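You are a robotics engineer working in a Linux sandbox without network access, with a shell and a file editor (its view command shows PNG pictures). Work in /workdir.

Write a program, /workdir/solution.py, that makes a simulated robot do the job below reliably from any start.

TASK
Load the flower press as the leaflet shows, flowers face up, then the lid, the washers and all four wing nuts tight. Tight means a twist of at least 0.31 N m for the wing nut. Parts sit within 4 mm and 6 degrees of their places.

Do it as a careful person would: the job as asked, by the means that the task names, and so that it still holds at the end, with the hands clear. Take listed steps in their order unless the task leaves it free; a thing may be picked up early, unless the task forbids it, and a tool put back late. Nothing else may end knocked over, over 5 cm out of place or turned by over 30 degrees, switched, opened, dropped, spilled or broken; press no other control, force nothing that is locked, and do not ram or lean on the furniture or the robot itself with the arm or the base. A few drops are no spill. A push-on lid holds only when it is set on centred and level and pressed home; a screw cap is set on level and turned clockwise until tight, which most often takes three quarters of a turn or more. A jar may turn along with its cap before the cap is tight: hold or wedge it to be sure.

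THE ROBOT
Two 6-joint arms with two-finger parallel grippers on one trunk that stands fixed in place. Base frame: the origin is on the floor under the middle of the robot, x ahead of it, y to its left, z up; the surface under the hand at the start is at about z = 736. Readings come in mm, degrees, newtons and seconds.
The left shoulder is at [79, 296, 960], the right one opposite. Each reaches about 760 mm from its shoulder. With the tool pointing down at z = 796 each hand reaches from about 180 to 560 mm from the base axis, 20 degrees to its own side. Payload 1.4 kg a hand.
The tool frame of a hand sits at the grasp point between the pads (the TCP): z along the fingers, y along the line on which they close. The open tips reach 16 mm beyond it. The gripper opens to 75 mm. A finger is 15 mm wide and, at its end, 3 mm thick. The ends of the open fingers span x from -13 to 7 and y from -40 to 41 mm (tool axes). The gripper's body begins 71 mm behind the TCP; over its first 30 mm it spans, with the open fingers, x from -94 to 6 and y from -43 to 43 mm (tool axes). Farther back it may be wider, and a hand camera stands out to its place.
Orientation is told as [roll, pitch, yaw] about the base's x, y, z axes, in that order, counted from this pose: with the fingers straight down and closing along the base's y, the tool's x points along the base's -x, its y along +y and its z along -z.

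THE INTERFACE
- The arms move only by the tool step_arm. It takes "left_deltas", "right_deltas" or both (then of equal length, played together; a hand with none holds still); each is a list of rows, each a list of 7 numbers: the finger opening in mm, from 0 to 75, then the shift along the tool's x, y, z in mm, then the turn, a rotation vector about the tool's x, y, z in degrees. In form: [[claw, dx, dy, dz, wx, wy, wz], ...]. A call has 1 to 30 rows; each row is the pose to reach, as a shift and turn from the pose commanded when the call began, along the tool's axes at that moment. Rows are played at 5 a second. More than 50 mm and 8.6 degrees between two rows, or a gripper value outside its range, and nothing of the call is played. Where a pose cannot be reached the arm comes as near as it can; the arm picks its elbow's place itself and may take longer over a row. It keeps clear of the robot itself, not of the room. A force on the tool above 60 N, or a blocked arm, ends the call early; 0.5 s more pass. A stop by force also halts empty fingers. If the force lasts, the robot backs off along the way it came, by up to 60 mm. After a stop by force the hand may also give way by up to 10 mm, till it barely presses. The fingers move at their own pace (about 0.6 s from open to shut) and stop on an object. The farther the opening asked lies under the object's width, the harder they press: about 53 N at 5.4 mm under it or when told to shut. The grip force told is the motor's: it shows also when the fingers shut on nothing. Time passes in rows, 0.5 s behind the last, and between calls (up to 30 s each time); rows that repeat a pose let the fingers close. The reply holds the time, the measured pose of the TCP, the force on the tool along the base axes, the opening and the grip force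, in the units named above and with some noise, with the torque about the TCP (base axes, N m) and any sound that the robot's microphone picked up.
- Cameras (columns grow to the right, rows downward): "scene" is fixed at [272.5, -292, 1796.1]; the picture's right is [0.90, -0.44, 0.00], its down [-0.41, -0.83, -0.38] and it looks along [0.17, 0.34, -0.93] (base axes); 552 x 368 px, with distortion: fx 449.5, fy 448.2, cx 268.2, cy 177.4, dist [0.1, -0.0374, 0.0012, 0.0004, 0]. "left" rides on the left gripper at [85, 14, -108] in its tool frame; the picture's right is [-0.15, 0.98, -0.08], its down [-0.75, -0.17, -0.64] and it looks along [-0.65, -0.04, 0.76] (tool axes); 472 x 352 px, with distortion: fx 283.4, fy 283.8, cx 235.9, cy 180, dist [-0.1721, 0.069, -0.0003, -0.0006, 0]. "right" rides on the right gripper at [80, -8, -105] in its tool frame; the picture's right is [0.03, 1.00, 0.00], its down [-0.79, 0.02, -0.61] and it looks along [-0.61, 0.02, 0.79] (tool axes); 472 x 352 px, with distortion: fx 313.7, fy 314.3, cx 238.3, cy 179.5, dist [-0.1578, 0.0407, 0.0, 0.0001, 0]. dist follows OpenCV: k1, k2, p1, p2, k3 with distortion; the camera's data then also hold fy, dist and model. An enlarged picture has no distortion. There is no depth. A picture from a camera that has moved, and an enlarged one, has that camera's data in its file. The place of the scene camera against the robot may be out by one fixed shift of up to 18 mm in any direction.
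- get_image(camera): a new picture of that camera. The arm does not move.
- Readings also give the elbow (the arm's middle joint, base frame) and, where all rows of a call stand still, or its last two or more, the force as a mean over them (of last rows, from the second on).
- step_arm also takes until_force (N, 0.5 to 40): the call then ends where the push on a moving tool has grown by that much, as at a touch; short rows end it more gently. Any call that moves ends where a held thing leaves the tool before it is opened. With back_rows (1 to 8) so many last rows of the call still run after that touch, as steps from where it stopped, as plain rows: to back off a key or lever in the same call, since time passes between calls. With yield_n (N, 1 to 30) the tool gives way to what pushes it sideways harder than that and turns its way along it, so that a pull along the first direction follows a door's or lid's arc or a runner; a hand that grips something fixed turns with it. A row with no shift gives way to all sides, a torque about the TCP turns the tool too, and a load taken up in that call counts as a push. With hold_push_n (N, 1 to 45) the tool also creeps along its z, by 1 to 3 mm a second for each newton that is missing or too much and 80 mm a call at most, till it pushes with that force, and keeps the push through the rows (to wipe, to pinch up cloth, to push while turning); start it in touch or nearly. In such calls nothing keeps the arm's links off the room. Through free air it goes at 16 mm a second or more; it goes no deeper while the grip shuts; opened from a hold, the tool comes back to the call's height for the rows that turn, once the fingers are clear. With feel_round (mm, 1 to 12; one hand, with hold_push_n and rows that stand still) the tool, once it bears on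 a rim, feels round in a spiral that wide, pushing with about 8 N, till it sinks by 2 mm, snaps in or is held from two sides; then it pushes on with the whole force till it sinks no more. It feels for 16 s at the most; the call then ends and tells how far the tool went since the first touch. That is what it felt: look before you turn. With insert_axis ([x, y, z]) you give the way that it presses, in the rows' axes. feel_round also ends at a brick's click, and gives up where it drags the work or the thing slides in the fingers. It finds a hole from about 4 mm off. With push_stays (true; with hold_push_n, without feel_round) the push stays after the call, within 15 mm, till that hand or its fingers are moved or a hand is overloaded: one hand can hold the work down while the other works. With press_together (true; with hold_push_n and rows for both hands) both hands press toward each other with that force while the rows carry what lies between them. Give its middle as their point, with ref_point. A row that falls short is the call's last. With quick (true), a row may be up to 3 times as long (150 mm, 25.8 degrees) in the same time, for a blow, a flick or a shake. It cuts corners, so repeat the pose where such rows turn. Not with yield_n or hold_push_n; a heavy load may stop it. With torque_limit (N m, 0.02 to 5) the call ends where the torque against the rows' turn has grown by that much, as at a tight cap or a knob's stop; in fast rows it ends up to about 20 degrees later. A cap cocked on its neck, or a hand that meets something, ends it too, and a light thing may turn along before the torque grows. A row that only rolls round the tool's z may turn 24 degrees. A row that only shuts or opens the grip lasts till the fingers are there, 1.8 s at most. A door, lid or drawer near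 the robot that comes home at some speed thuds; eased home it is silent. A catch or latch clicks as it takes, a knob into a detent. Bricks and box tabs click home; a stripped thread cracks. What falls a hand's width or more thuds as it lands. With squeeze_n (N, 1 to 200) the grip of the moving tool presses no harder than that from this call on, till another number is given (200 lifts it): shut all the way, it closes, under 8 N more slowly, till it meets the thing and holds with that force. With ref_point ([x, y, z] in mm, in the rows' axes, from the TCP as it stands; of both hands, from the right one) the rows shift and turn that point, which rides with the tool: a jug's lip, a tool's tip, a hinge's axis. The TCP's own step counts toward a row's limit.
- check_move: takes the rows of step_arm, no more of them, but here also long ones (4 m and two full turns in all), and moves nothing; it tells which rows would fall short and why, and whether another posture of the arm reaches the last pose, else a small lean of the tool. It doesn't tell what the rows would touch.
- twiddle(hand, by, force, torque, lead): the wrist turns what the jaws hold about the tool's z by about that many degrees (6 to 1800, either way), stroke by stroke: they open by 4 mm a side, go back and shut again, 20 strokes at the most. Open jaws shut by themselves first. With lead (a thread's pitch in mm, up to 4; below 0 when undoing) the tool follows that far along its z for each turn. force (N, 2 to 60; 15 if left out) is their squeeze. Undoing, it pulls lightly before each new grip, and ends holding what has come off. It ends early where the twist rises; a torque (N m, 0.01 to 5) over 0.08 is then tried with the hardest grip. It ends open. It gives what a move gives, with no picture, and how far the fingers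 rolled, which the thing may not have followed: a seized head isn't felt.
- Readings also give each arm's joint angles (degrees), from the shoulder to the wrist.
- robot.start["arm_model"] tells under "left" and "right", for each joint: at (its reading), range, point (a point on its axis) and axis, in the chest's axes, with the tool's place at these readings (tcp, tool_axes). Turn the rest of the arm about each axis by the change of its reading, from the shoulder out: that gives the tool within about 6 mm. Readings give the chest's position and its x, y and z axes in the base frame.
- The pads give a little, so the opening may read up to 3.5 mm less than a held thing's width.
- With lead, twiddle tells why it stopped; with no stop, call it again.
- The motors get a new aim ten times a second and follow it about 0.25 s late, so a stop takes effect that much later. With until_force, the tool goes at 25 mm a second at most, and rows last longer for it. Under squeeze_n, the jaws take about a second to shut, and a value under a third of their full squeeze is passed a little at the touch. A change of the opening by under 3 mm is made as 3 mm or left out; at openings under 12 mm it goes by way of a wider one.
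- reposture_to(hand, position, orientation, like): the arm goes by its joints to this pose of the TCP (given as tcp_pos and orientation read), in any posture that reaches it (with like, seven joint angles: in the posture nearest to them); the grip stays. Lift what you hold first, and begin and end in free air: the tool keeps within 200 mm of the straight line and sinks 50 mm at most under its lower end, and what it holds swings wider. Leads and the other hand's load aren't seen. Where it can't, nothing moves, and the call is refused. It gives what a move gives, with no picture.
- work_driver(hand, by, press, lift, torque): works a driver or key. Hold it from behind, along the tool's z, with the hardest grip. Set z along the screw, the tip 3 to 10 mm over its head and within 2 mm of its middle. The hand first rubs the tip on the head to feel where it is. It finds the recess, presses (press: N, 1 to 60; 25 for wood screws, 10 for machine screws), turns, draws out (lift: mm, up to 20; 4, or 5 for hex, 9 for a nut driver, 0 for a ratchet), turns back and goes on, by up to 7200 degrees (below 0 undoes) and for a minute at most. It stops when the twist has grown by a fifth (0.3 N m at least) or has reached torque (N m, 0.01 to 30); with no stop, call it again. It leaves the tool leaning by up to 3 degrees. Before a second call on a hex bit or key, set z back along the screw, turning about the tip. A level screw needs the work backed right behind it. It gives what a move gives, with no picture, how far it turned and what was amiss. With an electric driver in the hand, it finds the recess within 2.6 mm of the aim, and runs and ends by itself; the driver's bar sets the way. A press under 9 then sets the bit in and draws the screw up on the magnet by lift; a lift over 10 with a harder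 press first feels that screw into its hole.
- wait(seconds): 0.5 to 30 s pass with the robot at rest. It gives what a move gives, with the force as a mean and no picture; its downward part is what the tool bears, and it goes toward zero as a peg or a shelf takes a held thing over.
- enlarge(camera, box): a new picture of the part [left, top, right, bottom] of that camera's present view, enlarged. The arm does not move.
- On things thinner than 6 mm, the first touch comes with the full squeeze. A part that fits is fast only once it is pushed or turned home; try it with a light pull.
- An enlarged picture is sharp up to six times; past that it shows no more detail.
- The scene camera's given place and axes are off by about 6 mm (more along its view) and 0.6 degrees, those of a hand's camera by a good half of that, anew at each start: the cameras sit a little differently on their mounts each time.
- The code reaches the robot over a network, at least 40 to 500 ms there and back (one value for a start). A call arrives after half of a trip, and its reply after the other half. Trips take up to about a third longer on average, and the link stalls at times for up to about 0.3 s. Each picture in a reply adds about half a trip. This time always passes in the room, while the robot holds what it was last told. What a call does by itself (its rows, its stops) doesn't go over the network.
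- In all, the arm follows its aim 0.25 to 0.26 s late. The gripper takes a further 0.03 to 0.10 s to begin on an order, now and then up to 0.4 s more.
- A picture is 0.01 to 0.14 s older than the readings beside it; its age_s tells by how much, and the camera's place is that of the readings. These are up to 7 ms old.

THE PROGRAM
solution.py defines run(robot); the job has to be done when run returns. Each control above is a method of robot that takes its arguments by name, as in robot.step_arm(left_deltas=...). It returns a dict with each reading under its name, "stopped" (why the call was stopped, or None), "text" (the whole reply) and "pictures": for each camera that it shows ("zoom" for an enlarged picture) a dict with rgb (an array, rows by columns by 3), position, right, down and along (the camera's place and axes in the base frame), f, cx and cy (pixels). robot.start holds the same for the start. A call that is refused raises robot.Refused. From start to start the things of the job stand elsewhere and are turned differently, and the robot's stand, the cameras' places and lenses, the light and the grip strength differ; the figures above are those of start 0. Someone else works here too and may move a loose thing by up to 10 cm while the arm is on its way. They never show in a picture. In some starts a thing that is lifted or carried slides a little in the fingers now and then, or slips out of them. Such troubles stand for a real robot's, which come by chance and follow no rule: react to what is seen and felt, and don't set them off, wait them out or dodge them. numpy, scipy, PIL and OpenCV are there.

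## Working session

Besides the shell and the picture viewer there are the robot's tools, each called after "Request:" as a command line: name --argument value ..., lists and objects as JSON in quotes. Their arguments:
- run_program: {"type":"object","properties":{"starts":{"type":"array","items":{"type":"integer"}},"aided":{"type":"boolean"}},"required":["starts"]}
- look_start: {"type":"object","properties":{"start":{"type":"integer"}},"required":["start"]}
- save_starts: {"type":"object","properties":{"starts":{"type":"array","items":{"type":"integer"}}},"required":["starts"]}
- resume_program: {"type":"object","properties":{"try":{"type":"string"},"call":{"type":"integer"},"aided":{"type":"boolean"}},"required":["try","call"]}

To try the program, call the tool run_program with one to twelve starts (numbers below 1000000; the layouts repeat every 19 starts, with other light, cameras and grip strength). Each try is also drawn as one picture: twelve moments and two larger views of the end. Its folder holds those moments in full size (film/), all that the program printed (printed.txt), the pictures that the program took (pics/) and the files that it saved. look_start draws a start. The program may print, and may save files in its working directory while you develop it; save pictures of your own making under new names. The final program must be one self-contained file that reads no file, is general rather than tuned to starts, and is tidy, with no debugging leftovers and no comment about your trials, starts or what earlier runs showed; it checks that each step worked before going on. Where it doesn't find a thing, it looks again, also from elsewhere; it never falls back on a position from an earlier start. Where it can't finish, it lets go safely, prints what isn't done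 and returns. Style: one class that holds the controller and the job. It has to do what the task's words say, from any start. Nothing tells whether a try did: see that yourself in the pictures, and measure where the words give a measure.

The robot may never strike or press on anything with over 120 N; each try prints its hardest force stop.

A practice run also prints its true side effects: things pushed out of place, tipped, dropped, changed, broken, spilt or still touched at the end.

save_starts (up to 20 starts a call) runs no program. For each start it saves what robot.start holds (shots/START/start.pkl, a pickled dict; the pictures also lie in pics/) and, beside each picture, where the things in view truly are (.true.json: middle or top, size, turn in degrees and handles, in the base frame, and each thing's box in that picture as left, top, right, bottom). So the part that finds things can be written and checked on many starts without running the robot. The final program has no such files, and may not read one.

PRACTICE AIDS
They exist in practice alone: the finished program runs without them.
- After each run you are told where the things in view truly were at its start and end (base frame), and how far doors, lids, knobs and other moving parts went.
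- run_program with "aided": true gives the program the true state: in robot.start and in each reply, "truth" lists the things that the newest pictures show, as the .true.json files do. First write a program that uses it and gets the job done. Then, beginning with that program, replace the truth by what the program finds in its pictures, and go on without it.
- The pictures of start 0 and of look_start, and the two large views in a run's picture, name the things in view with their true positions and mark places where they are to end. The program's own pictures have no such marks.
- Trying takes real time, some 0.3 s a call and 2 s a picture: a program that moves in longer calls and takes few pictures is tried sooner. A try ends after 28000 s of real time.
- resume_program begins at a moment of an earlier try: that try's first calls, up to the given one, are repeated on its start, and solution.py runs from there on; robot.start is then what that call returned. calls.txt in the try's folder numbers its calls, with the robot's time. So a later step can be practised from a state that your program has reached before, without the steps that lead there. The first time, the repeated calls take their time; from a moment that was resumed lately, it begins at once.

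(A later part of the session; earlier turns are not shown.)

```bash
cd /workdir && cat solution.py && ls && ls runs | tail -20
```

```text
import sys; sys.path.insert(0,'/workdir/dev')
from harness import *
import fcntl
PLANS=[(),(),(),(),
 [('card',2,1,10,12,20),('washer',1,1,-10,-8,0)],
 [('card',0,1,0,3,0),('lid',0,1,3,3,0)],
 [('card',1,1,0,65,0),('nut',0,1,-12,-6,0)],
 [('card',0,0.12,0,0,0),('lid',0,1,-10,45,0)],
 [('card',3,0.55,0,0,0),('nut',1,1,5,0,0)],
 [('card',4,1,25,-8,-12),('lid',0,0.5,0,0,0)],
 [('lid',0,1,40,0,5),('washer',0,1,6,3,0)],
 [('card',5,1,0,25,5),('washer',2,0.4,0,0,0)]]
def run(robot):
    sys.stdout=open('log.txt','w',buffering=1); Dev.budget=10500; Dev.between=1600; d=Dev(robot)
    b=d.true('base')[0]; k={(548,102):0,(533,25):4,(501,84):1,(529,97):5,(521,21):2,(519,40):6,(528,-8):7,(555,89):8,(517,21):9,(528,166):10,(508,92):11,(512,123):3}
    yaws={0:51,4:73,1:74,5:5,2:22,6:130,7:179,8:10,9:104,10:153,11:8,3:84}
    i=min(k.items(),key=lambda e:norm(np.subtract(e[0],b['centre'][:2]))+abs(wrap(yaws[e[1]]-b['yaw'],180)))[1]
    d.faults=PLANS[i]; print('PLAN',i,d.faults); d.job()
build.py
cache
dev
old_cache
pics
runs
shots
solution.py
src
src_029
src_033
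src_034
start0
tmp
030_start2
030_start3
030_start5
030_start6
030_start7
030_start9
031_start5
032_start5
033_start21
033_start23
033_start24
033_start26
033_start30
033_start31
033_start32
033_start33
033_start34
033_start35
033_start36
033_start37
```

Request:
run_program --starts '[38,39,40,41,43,44,46,47,48,50,51,55]' --aided true

```text
start 38: the program ran to its end; ended at 2954 s after 1969 calls; force stops 0; side effects: none; picture: runs/034_start38/film.png
truly, at the start (base frame, mm): flower press base middle [547.0, 99.0, 772.0], turned 51.0 degrees; spacer card middle [609.0, 291.0, 751.0], turned -102.0 degrees; daisy blotter middle [679.0, 271.0, 751.0], turned 69.0 degrees; spacer card middle [457.0, 327.0, 751.0], turned 71.0 degrees; pansy blotter middle [636.0, 433.0, 751.0], turned -86.0 degrees; spacer card middle [560.0, 447.0, 751.0], turned 87.0 degrees; fern blotter middle [717.0, 417.0, 751.0], turned 83.0 degrees; spacer card middle [535.0, 310.0, 751.0], turned -102.0 degrees; flower press lid middle [602.0, -122.0, 767.0], turned -94.0 degrees; thick washer middle [534.0, -56.0, 752.0], turned -92.0 degrees; thick washer middle [532.0, -107.0, 752.0], turned 79.0 degrees; thick washer middle [529.0, -166.0, 752.0], turned -96.0 degrees; thick washer middle [525.0, -224.0, 752.0], turned -68.0 degrees; wing nut middle [405.0, -9.0, 741.0], turned 14.0 degrees; wing nut middle [448.0, -287.0, 742.0], turned 86.0 degrees; wing nut middle [388.0, -200.0, 742.0], turned -60.0 degrees
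truly, at the end (base frame, mm): flower press base middle [342.0, -8.0, 772.0], turned 90.0 degrees; daisy blotter middle [342.0, -7.0, 761.0], turned -90.0 degrees; spacer card middle [343.0, -8.0, 757.0], turned -90.0 degrees; pansy blotter middle [342.0, -8.0, 769.0], turned -90.0 degrees; spacer card middle [341.0, -8.0, 773.0], turned -90.0 degrees; fern blotter middle [342.0, -8.0, 777.0], turned -90.0 degrees; spacer card middle [343.0, -8.0, 765.0], turned 90.0 degrees; flower press lid middle [342.0, -9.0, 799.0], turned -90.0 degrees; thick washer middle [313.0, -59.0, 793.0], turned 75.0 degrees; thick washer middle [371.0, -60.0, 793.0], turned 142.0 degrees; wing nut middle [371.0, -60.0, 803.0], turned -78.0 degrees; wing nut middle [371.0, 44.0, 803.0], turned -148.0 degrees; wing nut middle [313.0, -59.0, 803.0], turned 108.0 degrees; wing nut middle [313.0, 44.0, 803.0], turned -142.0 degrees; blotter tray middle [584.0, 367.0, 742.0], turned -104.0 degrees

start 39: the program ran to its end; ended at 3229 s after 1987 calls; force stops 0; side effects: none; picture: runs/034_start39/film.png
truly, at the start (base frame, mm): flower press base middle [532.0, 10.0, 779.0], turned 71.0 degrees; spacer card middle [418.0, 201.0, 761.0], turned 89.0 degrees; daisy blotter middle [564.0, 184.0, 761.0], turned 84.0 degrees; spacer card middle [639.0, 179.0, 761.0], turned 81.0 degrees; pansy blotter middle [505.0, 333.0, 761.0], turned -80.0 degrees; spacer card middle [492.0, 185.0, 761.0], turned 83.0 degrees; fern blotter middle [660.0, 317.0, 761.0], turned -108.0 degrees; spacer card middle [582.0, 323.0, 761.0], turned 80.0 degrees; flower press lid middle [537.0, -191.0, 777.0], turned -175.0 degrees; thick washer middle [526.0, -264.0, 760.0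], turned 104.0 degrees; thick washer middle [540.0, -315.0, 760.0], turned 107.0 degrees; wing nut middle [414.0, -185.0, 757.0], turned -9.0 degrees; wing nut middle [413.0, -219.0, 757.0], turned 76.0 degrees; wing nut middle [394.0, -299.0, 753.0], turned -128.0 degrees; wing nut middle [474.0, -358.0, 757.0], turned 167.0 degrees; iron middle [283.0, 756.0, 958.0], turned -88.0 degrees
truly, at the end (base frame, mm): flower press base middle [357.0, -19.0, 779.0], turned 88.0 degrees; spacer card middle [356.0, -19.0, 765.0], turned 88.0 degrees; daisy blotter middle [357.0, -19.0, 768.0], turned 88.0 degrees; pansy blotter middle [357.0, -18.0, 776.0], turned 88.0 degrees; spacer card middle [356.0, -18.0, 772.0], turned 88.0 degrees; fern blotter middle [356.0, -20.0, 783.0], turned 88.0 degrees; spacer card middle [356.0, -18.0, 779.0], turned -92.0 degrees; flower press lid middle [357.0, -19.0, 804.0], turned -92.0 degrees; thick washer middle [328.0, -66.0, 798.0], turned 8.0 degrees; wing nut middle [382.0, -68.0, 808.0], turned 93.0 degrees; wing nut middle [331.0, 31.0, 808.0], turned -121.0 degrees; wing nut middle [328.0, -66.0, 808.0], turned 37.0 degrees; wing nut middle [385.0, 29.0, 808.0], turned 17.0 degrees; iron middle [283.0, 756.0, 958.0], turned -88.0 degrees; blotter tray middle [533.0, 262.0, 752.0], turned -96.0 degrees; wing nut tray middle [529.0, -233.0, 752.0], turned -74.0 degrees

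start 40: the program ran to its end; ended at 3042 s after 2044 calls; force stops 0; side effects: none; picture: runs/034_start40/film.png
truly, at the start (base frame, mm): flower press base middle [502.0, 67.0, 776.0], turned -108.0 degrees; spacer card middle [503.0, 394.0, 754.0], turned 80.0 degrees; daisy blotter middle [540.0, 239.0, 754.0], turned 87.0 degrees; spacer card middle [613.0, 220.0, 754.0], turned -96.0 degrees; pansy blotter middle [470.0, 255.0, 754.0], turned 91.0 degrees; spacer card middle [575.0, 378.0, 754.0], turned -95.0 degrees; fern blotter middle [396.0, 272.0, 754.0], turned 85.0 degrees; spacer card middle [648.0, 362.0, 754.0], turned 78.0 degrees; flower press lid middle [539.0, -144.0, 771.0], turned 139.0 degrees; thick washer middle [494.0, -204.0, 753.0], turned -106.0 degrees; thick washer middle [476.0, -257.0, 753.0], turned 46.0 degrees; wing nut middle [394.0, -76.0, 744.0], turned 100.0 degrees; wing nut middle [389.0, -239.0, 748.0], turned 158.0 degrees; wing nut middle [354.0, -142.0, 744.0], turned -26.0 degrees; wing nut middle [406.0, -212.0, 751.0], turned 140.0 degrees; wing nut tray middle [514.0, -179.0, 745.0], turned -106.0 degrees
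truly, at the end (base frame, mm): flower press base middle [340.0, -23.0, 776.0], turned -101.0 degrees; spacer card middle [340.0, -22.0, 760.0], turned -101.0 degrees; daisy blotter middle [339.0, -23.0, 764.0], turned -101.0 degrees; spacer card middle [339.0, -23.0, 776.0], turned 79.0 degrees; pansy blotter middle [339.0, -22.0, 772.0], turned -102.0 degrees; spacer card middle [340.0, -23.0, 768.0], turned 78.0 degrees; fern blotter middle [340.0, -23.0, 780.0], turned -100.0 degrees; spacer card middle [339.0, -23.0, 784.0], turned -100.0 degrees; flower press lid middle [340.0, -23.0, 804.0], turned 80.0 degrees; thick washer middle [301.0, -70.0, 797.0], turned 57.0 degrees; thick washer middle [378.0, 23.0, 797.0], turned 149.0 degrees; thick washer middle [358.0, -81.0, 797.0], turned 142.0 degrees; thick washer middle [320.0, 35.0, 797.0], turned -65.0 degrees; wing nut middle [320.0, 35.0, 808.0], turned -38.0 degrees; wing nut middle [300.0, -70.0, 808.0], turned 124.0 degrees; wing nut middle [359.0, -81.0, 808.0], turned -78.0 degrees

start 41: the program ran to its end; ended at 2242 s after 1192 calls; force stops 0; side effects: none; picture: runs/034_start41/film.png
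truly, at the start (base frame, mm): flower press base middle [521.0, 99.0, 777.0], turned 5.0 degrees; spacer card middle [536.0, 461.0, 758.0], turned 101.0 degrees; daisy blotter middle [394.0, 290.0, 758.0], turned -81.0 degrees; spacer card middle [628.0, 320.0, 758.0], turned -79.0 degrees; fern blotter middle [472.0, 303.0, 758.0], turned 88.0 degrees; spacer card middle [462.0, 446.0, 758.0], turned -78.0 degrees; pansy blotter middle [549.0, 307.0, 758.0], turned -73.0 degrees; spacer card middle [610.0, 466.0, 758.0], turned 91.0 degrees; flower press lid middle [587.0, -119.0, 773.0], turned 45.0 degrees; thick washer middle [523.0, -71.0, 757.0], turned 112.0 degrees; thick washer middle [567.0, -241.0, 757.0], turned 96.0 degrees; wing nut middle [381.0, -16.0, 751.0], turned -101.0 degrees; wing nut middle [326.0, -133.0, 751.0], turned 116.0 degrees; wing nut middle [475.0, -233.0, 754.0], turned -54.0 degrees; wing nut middle [497.0, -265.0, 754.0], turned 54.0 degrees; iron middle [243.0, 854.0, 957.0], turned -85.0 degrees
truly, at the end (base frame, mm): flower press base middle [339.0, -2.0, 777.0], turned 57.0 degrees; spacer card middle [339.0, -3.0, 767.0], turned -123.0 degrees; daisy blotter middle [339.0, -3.0, 770.0], turned -123.0 degrees; spacer card middle [338.0, -1.0, 782.0], turned -123.0 degrees; fern blotter middle [340.0, -3.0, 778.0], turned -123.0 degrees; spacer card middle [339.0, -1.0, 763.0], turned 57.0 degrees; pansy blotter middle [339.0, -3.0, 785.0], turned -123.0 degrees; spacer card middle [338.0, -2.0, 774.0], turned -123.0 degrees; flower press lid middle [587.0, -119.0, 773.0], turned 45.0 degrees; thick washer middle [523.0, -71.0, 757.0], turned 112.0 degrees; thick washer middle [567.0, -241.0, 757.0], turned 96.0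 degrees; wing nut middle [338.0, -378.0, 751.0], turned -179.0 degrees; wing nut middle [387.0, -114.0, 751.0], turned 116.0 degrees; wing nut middle [475.0, -233.0, 754.0], turned -54.0 degrees; wing nut middle [497.0, -265.0, 754.0], turned 54.0 degrees; blotter tray middle [423.0, 347.0, 749.0], turned -83.0 degrees

start 43: the program ran to its end; ended at 2909 s after 1750 calls; force stops 0; side effects: none; picture: runs/034_start43/film.png
truly, at the start (base frame, mm): flower press base middle [514.0, 19.0, 778.0], turned -158.0 degrees; spacer card middle [510.0, 232.0, 760.0], turned -86.0 degrees; daisy blotter middle [664.0, 246.0, 760.0], turned 96.0 degrees; spacer card middle [570.0, 378.0, 760.0], turned 89.0 degrees; pansy blotter middle [491.0, 372.0, 760.0], turned -84.0 degrees; spacer card middle [593.0, 242.0, 760.0], turned 98.0 degrees; fern blotter middle [438.0, 223.0, 760.0], turned 84.0 degrees; spacer card middle [645.0, 394.0, 760.0], turned 100.0 degrees; flower press lid middle [640.0, -186.0, 773.0], turned 98.0 degrees; thick washer middle [547.0, -109.0, 759.0], turned -75.0 degrees; thick washer middle [558.0, -158.0, 759.0], turned -81.0 degrees; thick washer middle [567.0, -213.0, 759.0], turned 101.0 degrees; thick washer middle [574.0, -264.0, 759.0], turned 84.0 degrees; wing nut middle [454.0, 87.0, 752.0], turned -82.0 degrees; wing nut middle [478.0, -201.0, 756.0], turned 68.0 degrees; wing nut middle [406.0, -181.0, 752.0], turned 178.0 degrees
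truly, at the end (base frame, mm): flower press base middle [357.0, -8.0, 778.0], turned -94.0 degrees; spacer card middle [358.0, -7.0, 764.0], turned -93.0 degrees; daisy blotter middle [357.0, -7.0, 768.0], turned 86.0 degrees; spacer card middle [357.0, -7.0, 771.0], turned -94.0 degrees; pansy blotter middle [358.0, -8.0, 775.0], turned 87.0 degrees; fern blotter middle [357.0, -8.0, 782.0], turned 87.0 degrees; spacer card middle [357.0, -9.0, 786.0], turned -93.0 degrees; flower press lid middle [357.0, -8.0, 804.0], turned 87.0 degrees; thick washer middle [333.0, 42.0, 798.0], turned -167.0 degrees; thick washer middle [381.0, -58.0, 798.0], turned 7.0 degrees; wing nut middle [333.0, 43.0, 807.0], turned 146.0 degrees; wing nut middle [387.0, 39.0, 807.0], turned -133.0 degrees; wing nut middle [381.0, -58.0, 808.0], turned 92.0 degrees; iron middle [297.0, 787.0, 954.0], turned -86.0 degrees; blotter tray middle [537.0, 308.0, 751.0], turned -81.0 degrees

start 44: the program ran to its end; ended at 1660 s after 802 calls; force stops 0; side effects: none; picture: runs/034_start44/film.png
truly, at the start (base frame, mm): flower press base middle [523.0, 34.0, 778.0], turned 130.0 degrees; spacer card middle [420.0, 225.0, 758.0], turned 78.0 degrees; daisy blotter middle [499.0, 221.0, 758.0], turned -88.0 degrees; spacer card middle [573.0, 217.0, 758.0], turned -81.0 degrees; pansy blotter middle [649.0, 209.0, 758.0], turned -66.0 degrees; spacer card middle [505.0, 366.0, 758.0], turned -96.0 degrees; fern blotter middle [655.0, 358.0, 758.0], turned -102.0 degrees; spacer card middle [579.0, 362.0, 758.0], turned -107.0 degrees; flower press lid middle [529.0, -264.0, 774.0], turned 52.0 degrees; thick washer middle [485.0, -143.0, 757.0], turned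 -97.0 degrees; thick washer middle [486.0, -199.0, 757.0], turned -77.0 degrees; thick washer middle [485.0, -253.0, 757.0], turned 77.0 degrees; wing nut middle [352.0, 188.0, 751.0], turned 27.0 degrees; wing nut middle [318.0, -256.0, 751.0], turned 131.0 degrees; wing nut middle [392.0, -241.0, 755.0], turned -50.0 degrees; wing nut middle [415.0, -282.0, 755.0], turned -31.0 degrees
truly, at the end (base frame, mm): flower press base middle [355.0, -17.0, 778.0], turned 55.0 degrees; spacer card middle [355.0, -18.0, 763.0], turned -125.0 degrees; daisy blotter middle [299.0, 21.0, 754.0], turned -125.0 degrees; spacer card middle [466.0, 224.0, 758.0], turned -80.0 degrees; pansy blotter middle [542.0, 216.0, 758.0], turned -66.0 degrees; spacer card middle [398.0, 373.0, 758.0], turned -96.0 degrees; fern blotter middle [548.0, 365.0, 758.0], turned -102.0 degrees; spacer card middle [472.0, 369.0, 758.0], turned -107.0 degrees; flower press lid middle [529.0, -264.0, 774.0], turned 52.0 degrees; thick washer middle [485.0, -143.0, 757.0], turned -97.0 degrees; wing nut middle [304.0, -147.0, 751.0], turned 105.0 degrees; wing nut middle [318.0, -256.0, 751.0], turned 131.0 degrees; wing nut middle [392.0, -241.0, 755.0], turned -50.0 degrees; blotter tray middle [434.0, 298.0, 749.0], turned -94.0 degrees; wing nut tray middle [498.0, -226.0, 749.0], turned -89.0 degrees

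start 46: the program ran to its end; ended at 3510 s after 1917 calls; force stops 0; side effects: none; picture: runs/034_start46/film.png
truly, at the start (base frame, mm): flower press base middle [527.0, 5.0, 780.0], turned -180.0 degrees; spacer card middle [550.0, 395.0, 759.0], turned 76.0 degrees; daisy blotter middle [481.0, 246.0, 759.0], turned -84.0 degrees; spacer card middle [565.0, 247.0, 759.0], turned 95.0 degrees; fern blotter middle [477.0, 396.0, 759.0], turned -95.0 degrees; spacer card middle [404.0, 243.0, 759.0], turned -75.0 degrees; pansy blotter middle [636.0, 252.0, 759.0], turned 98.0 degrees; spacer card middle [636.0, 399.0, 759.0], turned -87.0 degrees; flower press lid middle [655.0, -147.0, 774.0], turned -156.0 degrees; thick washer middle [553.0, -118.0, 760.0], turned -86.0 degrees; thick washer middle [557.0, -177.0, 760.0], turned 102.0 degrees; thick washer middle [561.0, -228.0, 760.0], turned 85.0 degrees; thick washer middle [565.0, -285.0, 760.0], turned -85.0 degrees; wing nut middle [475.0, -124.0, 757.0], turned 111.0 degrees; wing nut middle [412.0, -264.0, 752.0], turned 13.0 degrees; wing nut middle [439.0, -199.0, 752.0], turned -55.0 degrees
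truly, at the end (base frame, mm): flower press base middle [361.0, 2.0, 780.0], turned -93.0 degrees; spacer card middle [361.0, 3.0, 765.0], turned -93.0 degrees; daisy blotter middle [361.0, 3.0, 769.0], turned -93.0 degrees; spacer card middle [362.0, 2.0, 780.0], turned 87.0 degrees; fern blotter middle [361.0, 3.0, 777.0], turned -93.0 degrees; spacer card middle [361.0, 3.0, 773.0], turned -93.0 degrees; pansy blotter middle [361.0, 2.0, 784.0], turned -93.0 degrees; spacer card middle [361.0, 3.0, 788.0], turned -93.0 degrees; flower press lid middle [361.0, 3.0, 807.0], turned -93.0 degrees; thick washer middle [335.0, 55.0, 800.0], turned -179.0 degrees; thick washer middle [387.0, -50.0, 800.0], turned 171.0 degrees; thick washer middle [392.0, 53.0, 800.0], turned 154.0 degrees; thick washer middle [330.0, -47.0, 800.0], turned 168.0 degrees; wing nut middle [392.0, 52.0, 811.0], turned -132.0 degrees; wing nut middle [335.0, 55.0, 811.0], turned 112.0 degrees; wing nut middle [387.0, -50.0, 811.0], turned -79.0 degrees

start 47: the program ran to its end; ended at 3094 s after 2156 calls; force stops 0; side effects: none; picture: runs/034_start47/film.png
truly, at the start (base frame, mm): flower press base middle [551.0, 95.0, 779.0], turned -169.0 degrees; spacer card middle [412.0, 228.0, 759.0], turned -87.0 degrees; daisy blotter middle [643.0, 247.0, 759.0], turned 93.0 degrees; spacer card middle [630.0, 392.0, 759.0], turned -95.0 degrees; fern blotter middle [490.0, 235.0, 759.0], turned -87.0 degrees; spacer card middle [482.0, 381.0, 759.0], turned -99.0 degrees; pansy blotter middle [556.0, 384.0, 759.0], turned -84.0 degrees; spacer card middle [568.0, 246.0, 759.0], turned 99.0 degrees; flower press lid middle [589.0, -135.0, 775.0], turned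 157.0 degrees; thick washer middle [527.0, -176.0, 759.0], turned -79.0 degrees; thick washer middle [537.0, -224.0, 759.0], turned 99.0 degrees; thick washer middle [549.0, -276.0, 759.0], turned 78.0 degrees; wing nut middle [351.0, -30.0, 752.0], turned -4.0 degrees; wing nut middle [413.0, -287.0, 752.0], turned -100.0 degrees; wing nut middle [326.0, -179.0, 752.0], turned 27.0 degrees; wing nut middle [476.0, -288.0, 756.0], turned 51.0 degrees
truly, at the end (base frame, mm): flower press base middle [358.0, -1.0, 779.0], turned -100.0 degrees; spacer card middle [359.0, 0.0, 764.0], turned -100.0 degrees; daisy blotter middle [357.0, 0.0, 768.0], turned 80.0 degrees; fern blotter middle [358.0, -1.0, 775.0], turned 80.0 degrees; spacer card middle [358.0, 0.0, 772.0], turned 80.0 degrees; pansy blotter middle [358.0, -1.0, 783.0], turned 80.0 degrees; spacer card middle [357.0, -1.0, 779.0], turned 80.0 degrees; flower press lid middle [358.0, -1.0, 804.0], turned -100.0 degrees; thick washer middle [377.0, -54.0, 798.0], turned 151.0 degrees; thick washer middle [394.0, 43.0, 798.0], turned -32.0 degrees; thick washer middle [323.0, -44.0, 798.0], turned -48.0 degrees; wing nut middle [323.0, -45.0, 808.0], turned 98.0 degrees; wing nut middle [377.0, -54.0, 808.0], turned 90.0 degrees; wing nut middle [340.0, 53.0, 808.0], turned 48.0 degrees; wing nut middle [394.0, 43.0, 808.0], turned -2.0 degrees; blotter tray middle [518.0, 316.0, 750.0], turned -82.0 degrees

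start 48: the program ran to its end; ended at 3536 s after 2065 calls; force stops 0; side effects: none; picture: runs/034_start48/film.png
truly, at the start (base frame, mm): flower press base middle [528.0, 14.0, 778.0], turned 104.0 degrees; spacer card middle [615.0, 334.0, 757.0], turned -89.0 degrees; daisy blotter middle [674.0, 176.0, 757.0], turned 75.0 degrees; spacer card middle [446.0, 204.0, 757.0], turned -107.0 degrees; pansy blotter middle [599.0, 193.0, 757.0], turned 81.0 degrees; spacer card middle [540.0, 346.0, 757.0], turned -98.0 degrees; fern blotter middle [694.0, 329.0, 757.0], turned 104.0 degrees; spacer card middle [523.0, 197.0, 757.0], turned 88.0 degrees; flower press lid middle [606.0, -173.0, 774.0], turned -52.0 degrees; thick washer middle [552.0, -204.0, 757.0], turned -80.0 degrees; thick washer middle [574.0, -322.0, 757.0], turned -79.0 degrees; wing nut middle [457.0, -170.0, 754.0], turned 93.0 degrees; wing nut middle [482.0, -242.0, 751.0], turned -167.0 degrees; wing nut middle [415.0, -312.0, 747.0], turned 78.0 degrees; wing nut middle [494.0, -320.0, 754.0], turned -58.0 degrees; iron middle [344.0, 780.0, 958.0], turned -89.0 degrees
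truly, at the end (base frame, mm): flower press base middle [377.0, -15.0, 778.0], turned 81.0 degrees; spacer card middle [378.0, -16.0, 786.0], turned 81.0 degrees; daisy blotter middle [377.0, -14.0, 767.0], turned 81.0 degrees; spacer card middle [377.0, -15.0, 763.0], turned 81.0 degrees; pansy blotter middle [377.0, -15.0, 774.0], turned 81.0 degrees; spacer card middle [378.0, -16.0, 778.0], turned 81.0 degrees; fern blotter middle [378.0, -15.0, 782.0], turned 81.0 degrees; flower press lid middle [377.0, -16.0, 804.0], turned -98.0 degrees; thick washer middle [413.0, 31.0, 798.0], turned 138.0 degrees; wing nut middle [357.0, 39.0, 808.0], turned 20.0 degrees; wing nut middle [341.0, -62.0, 808.0], turned -25.0 degrees; wing nut middle [413.0, 31.0, 808.0], turned -165.0 degrees; wing nut middle [398.0, -70.0, 808.0], turned 86.0 degrees; iron middle [344.0, 780.0, 958.0], turned -89.0 degrees; blotter tray middle [565.0, 272.0, 748.0], turned -97.0 degrees; wing nut tray middle [569.0, -231.0, 749.0], turned -80.0 degrees

start 50: the program ran to its end; ended at 2849 s after 1953 calls; force stops 0; side effects: none; picture: runs/034_start50/film.png
truly, at the start (base frame, mm): flower press base middle [525.0, 169.0, 776.0], turned 153.0 degrees; spacer card middle [441.0, 356.0, 755.0], turned 101.0 degrees; daisy blotter middle [650.0, 492.0, 755.0], turned 90.0 degrees; spacer card middle [658.0, 352.0, 755.0], turned -75.0 degrees; pansy blotter middle [513.0, 353.0, 755.0], turned 94.0 degrees; spacer card middle [509.0, 496.0, 755.0], turned -83.0 degrees; fern blotter middle [580.0, 355.0, 755.0], turned 93.0 degrees; spacer card middle [583.0, 495.0, 755.0], turned -91.0 degrees; flower press lid middle [586.0, -76.0, 770.0], turned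 -117.0 degrees; thick washer middle [525.0, -1.0, 753.0], turned 89.0 degrees; thick washer middle [523.0, -57.0, 753.0], turned 100.0 degrees; thick washer middle [529.0, -179.0, 753.0], turned -83.0 degrees; wing nut middle [367.0, 35.0, 747.0], turned 135.0 degrees; wing nut middle [394.0, -138.0, 747.0], turned 43.0 degrees; wing nut middle [290.0, -215.0, 747.0], turned 103.0 degrees; wing nut middle [438.0, -191.0, 751.0], turned -21.0 degrees
truly, at the end (base frame, mm): flower press base middle [332.0, 1.0, 776.0], turned -89.0 degrees; spacer card middle [331.0, 2.0, 760.0], turned 92.0 degrees; daisy blotter middle [333.0, 1.0, 764.0], turned -89.0 degrees; spacer card middle [332.0, 1.0, 784.0], turned 91.0 degrees; pansy blotter middle [331.0, 1.0, 772.0], turned -89.0 degrees; spacer card middle [331.0, 2.0, 768.0], turned 91.0 degrees; fern blotter middle [331.0, 1.0, 780.0], turned -89.0 degrees; spacer card middle [333.0, 1.0, 776.0], turned 91.0 degrees; flower press lid middle [332.0, 2.0, 803.0], turned -89.0 degrees; thick washer middle [301.0, 54.0, 797.0], turned 142.0 degrees; thick washer middle [361.0, -51.0, 797.0], turned -7.0 degrees; thick washer middle [360.0, 54.0, 797.0], turned 166.0 degrees; thick washer middle [303.0, -51.0, 797.0], turned -112.0 degrees; wing nut middle [302.0, 53.0, 807.0], turned -57.0 degrees; wing nut middle [303.0, -52.0, 807.0], turned -104.0 degrees; wing nut middle [362.0, -51.0, 807.0], turned 111.0 degrees

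start 51: the program ran to its end; ended at 2027 s after 1037 calls; force stops 0; side effects: none; picture: runs/034_start51/film.png
truly, at the start (base frame, mm): flower press base middle [511.0, 89.0, 772.0], turned 7.0 degrees; spacer card middle [414.0, 277.0, 755.0], turned -93.0 degrees; daisy blotter middle [513.0, 404.0, 755.0], turned -104.0 degrees; spacer card middle [640.0, 246.0, 755.0], turned -83.0 degrees; pansy blotter middle [590.0, 399.0, 755.0], turned -106.0 degrees; spacer card middle [565.0, 254.0, 755.0], turned 84.0 degrees; fern blotter middle [485.0, 266.0, 755.0], turned -87.0 degrees; spacer card middle [665.0, 385.0, 755.0], turned 80.0 degrees; flower press lid middle [550.0, -118.0, 768.0], turned -109.0 degrees; thick washer middle [496.0, -78.0, 753.0], turned -88.0 degrees; thick washer middle [492.0, -134.0, 754.0], turned -93.0 degrees; thick washer middle [489.0, -191.0, 753.0], turned -85.0 degrees; thick washer middle [485.0, -252.0, 753.0], turned -93.0 degrees; wing nut middle [329.0, -94.0, 744.0], turned -2.0 degrees; wing nut middle [279.0, -135.0, 744.0], turned 35.0 degrees; wing nut middle [304.0, -250.0, 744.0], turned 44.0 degrees
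truly, at the end (base frame, mm): flower press base middle [331.0, 25.0, 772.0], turned 58.0 degrees; spacer card middle [332.0, 25.0, 759.0], turned -122.0 degrees; daisy blotter middle [332.0, 26.0, 762.0], turned 58.0 degrees; spacer card middle [331.0, 26.0, 773.0], turned -121.0 degrees; pansy blotter middle [332.0, 25.0, 769.0], turned 58.0 degrees; spacer card middle [331.0, 25.0, 766.0], turned -122.0 degrees; fern blotter middle [343.0, 199.0, 752.0], turned -147.0 degrees; spacer card middle [537.0, 391.0, 755.0], turned 80.0 degrees; flower press lid middle [550.0, -118.0, 768.0], turned -109.0 degrees; thick washer middle [496.0, -78.0, 753.0], turned -88.0 degrees; thick washer middle [492.0, -134.0, 754.0], turned -93.0 degrees; thick washer middle [489.0, -191.0, 753.0], turned -85.0 degrees; thick washer middle [485.0, -252.0, 753.0], turned -93.0 degrees; wing nut middle [305.0, -143.0, 747.0], turned -150.0 degrees; wing nut middle [343.0, -378.0, 747.0], turned -1.0 degrees; wing nut middle [304.0, -250.0, 744.0], turned 44.0 degrees

start 55: the program ran to its end; ended at 2077 s after 1095 calls; force stops 0; side effects: none; picture: runs/034_start55/film.png
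truly, at the start (base frame, mm): flower press base middle [513.0, 104.0, 783.0], turned -160.0 degrees; spacer card middle [609.0, 407.0, 764.0], turned -103.0 degrees; daisy blotter middle [446.0, 304.0, 764.0], turned -101.0 degrees; spacer card middle [655.0, 258.0, 764.0], turned 82.0 degrees; fern blotter middle [536.0, 424.0, 764.0], turned -108.0 degrees; spacer card middle [508.0, 290.0, 764.0], turned -95.0 degrees; pansy blotter middle [582.0, 281.0, 764.0], turned 69.0 degrees; spacer card middle [674.0, 392.0, 764.0], turned -106.0 degrees; flower press lid middle [560.0, -125.0, 780.0], turned 34.0 degrees; thick washer middle [533.0, -49.0, 764.0], turned 60.0 degrees; thick washer middle [515.0, -99.0, 764.0], turned -96.0 degrees; thick washer middle [481.0, -199.0, 764.0], turned -102.0 degrees; wing nut middle [361.0, -41.0, 754.0], turned -90.0 degrees; wing nut middle [319.0, -260.0, 754.0], turned -91.0 degrees; wing nut middle [348.0, -94.0, 754.0], turned 123.0 degrees; wing nut middle [406.0, -159.0, 761.0], turned -134.0 degrees
truly, at the end (base frame, mm): flower press base middle [345.0, -3.0, 783.0], turned -124.0 degrees; spacer card middle [346.0, -3.0, 776.0], turned 56.0 degrees; daisy blotter middle [346.0, -3.0, 772.0], turned 56.0 degrees; spacer card middle [345.0, -3.0, 783.0], turned -124.0 degrees; fern blotter middle [345.0, -3.0, 780.0], turned 56.0 degrees; spacer card middle [346.0, -4.0, 769.0], turned 56.0 degrees; pansy blotter middle [323.0, 12.0, 819.0], turned 61.0 degrees; spacer card middle [537.0, 400.0, 764.0], turned -105.0 degrees; flower press lid middle [560.0, -125.0, 780.0], turned 34.0 degrees; thick washer middle [533.0, -49.0, 764.0], turned 60.0 degrees; wing nut middle [353.0, -370.0, 754.0], turned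 -177.0 degrees; wing nut middle [319.0, -260.0, 754.0], turned -91.0 degrees; wing nut middle [306.0, -137.0, 757.0], turned -179.0 degrees; wing nut middle [406.0, -159.0, 761.0], turned -134.0 degrees; blotter tray middle [425.0, 353.0, 755.0], turned -99.0 degrees; wing nut tray middle [518.0, -129.0, 756.0], turned -109.0 degrees
```

```bash
cd /workdir && for s in 38 39 40 41 43 44 46 47 48 50 51 55; do echo "== $s: $(grep PLAN runs/034_start$s/log.txt)"; grep FAULT runs/034_start$s/log.txt | head -4; tail -4 runs/034_start$s/log.txt | cut -c1-250; done
```

```text
== 38: PLAN 0 ()
  check True 0.3 0
  check True 1.3 0
CK STEP fasten 1967 t=2948 real=5609
SUCCESS
== 39: PLAN 4 [('card', 2, 1, 10, 12, 20), ('washer', 1, 1, -10, -8, 0)]
FAULT ('card', 2, 1, 10, 12, 20)
FAULT ('washer', 1, 1, -10, -8, 0)
  check True 0.1 0
  check True 0.2 0
CK STEP fasten 1985 t=3223 real=6009
SUCCESS
== 40: PLAN 1 ()
  check True 0.5 0
  check True 1.8 0
CK STEP fasten 2042 t=3036 real=5565
SUCCESS
== 41: PLAN 5 [('card', 0, 1, 0, 3, 0), ('lid', 0, 1, 3, 3, 0)]
FAULT ('card', 0, 1, 0, 3, 0)
  File "/workdir/dev/fp.py", line 1571, in fetch
    raise RuntimeError(f"no {face or kind} could be {'picked up' if choice else 'found'}")
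RuntimeError: no spacer could be found
CK fail 1192 t=2242 real=3017
== 43: PLAN 2 ()
  check True 0.3 0
  check True 1.4 0
CK STEP fasten 1748 t=2902 real=5372
SUCCESS
== 44: PLAN 6 [('card', 1, 1, 0, 65, 0), ('nut', 0, 1, -12, -6, 0)]
FAULT ('card', 1, 1, 0, 65, 0)
  File "/workdir/dev/fp.py", line 1571, in fetch
    raise RuntimeError(f"no {face or kind} could be {'picked up' if choice else 'found'}")
RuntimeError: no daisy could be picked up
CK fail 802 t=1660 real=2085
== 46: PLAN 7 [('card', 0, 0.12, 0, 0, 0), ('lid', 0, 1, -10, 45, 0)]
FAULT ('card', 0, 0.12, 0, 0, 0)
FAULT ('lid', 0, 1, -10, 45, 0)
  check True -0.5 0
  check True 0.1 0
CK STEP fasten 1915 t=3502 real=6435
SUCCESS
== 47: PLAN 8 [('card', 3, 0.55, 0, 0, 0), ('nut', 1, 1, 5, 0, 0)]
FAULT ('card', 3, 0.55, 0, 0, 0)
FAULT ('nut', 1, 1, 5, 0, 0)
  check True 0.5 0
  check True -1.1 0
CK STEP fasten 2154 t=3088 real=5673
SUCCESS
== 48: PLAN 9 [('card', 4, 1, 25, -8, -12), ('lid', 0, 0.5, 0, 0, 0)]
FAULT ('card', 4, 1, 25, -8, -12)
FAULT ('lid', 0, 0.5, 0, 0, 0)
  check True 1.1 0
  check True 1.5 0
CK STEP fasten 2063 t=3529 real=6337
SUCCESS
== 50: PLAN 10 [('lid', 0, 1, 40, 0, 5), ('washer', 0, 1, 6, 3, 0)]
FAULT ('lid', 0, 1, 40, 0, 5)
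FAULT ('washer', 0, 1, 6, 3, 0)
  check True -0.5 0
  check True -0.6 0
CK STEP fasten 1951 t=2844 real=5122
SUCCESS
== 51: PLAN 11 [('card', 5, 1, 0, 25, 5), ('washer', 2, 0.4, 0, 0, 0)]
FAULT ('card', 5, 1, 0, 25, 5)
    if time.time()-T0>Dev.budget or (Dev.budget<1e9 and time.time()-max(T0,Dev.marked)>Dev.between) or (Dev.budget<1e9 and os.path.exists('/workdir/STOP')): Dev.budget=1e9; raise KeyError('dev budget')
                                                                                                                                                                             ^^^^^^^^^^^^^^^^^^^^^^^^^^^^
KeyError: 'dev budget'
CK fail 1037 t=2027 real=2609
== 55: PLAN 11 [('card', 5, 1, 0, 25, 5), ('washer', 2, 0.4, 0, 0, 0)]
FAULT ('card', 5, 1, 0, 25, 5)
    if time.time()-T0>Dev.budget or (Dev.budget<1e9 and time.time()-max(T0,Dev.marked)>Dev.between) or (Dev.budget<1e9 and os.path.exists('/workdir/STOP')): Dev.budget=1e9; raise KeyError('dev budget')
                                                                                                                                                                             ^^^^^^^^^^^^^^^^^^^^^^^^^^^^
KeyError: 'dev budget'
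CK fail 1095 t=2076 real=2684
```

```bash
cd /workdir && wc -l src/*.py
```

```text
   128 src/00_head.py
   129 src/10_arm.py
   189 src/20_motion.py
    83 src/30_camera.py
   123 src/35_shapes.py
   210 src/40_calibrate.py
   174 src/50_fit.py
    46 src/52_leaflet.py
   258 src/55_find.py
   268 src/60_hands.py
   145 src/70_arrange.py
   205 src/80_load.py
   204 src/85_screw.py
    98 src/90_job.py
  2260 total
```

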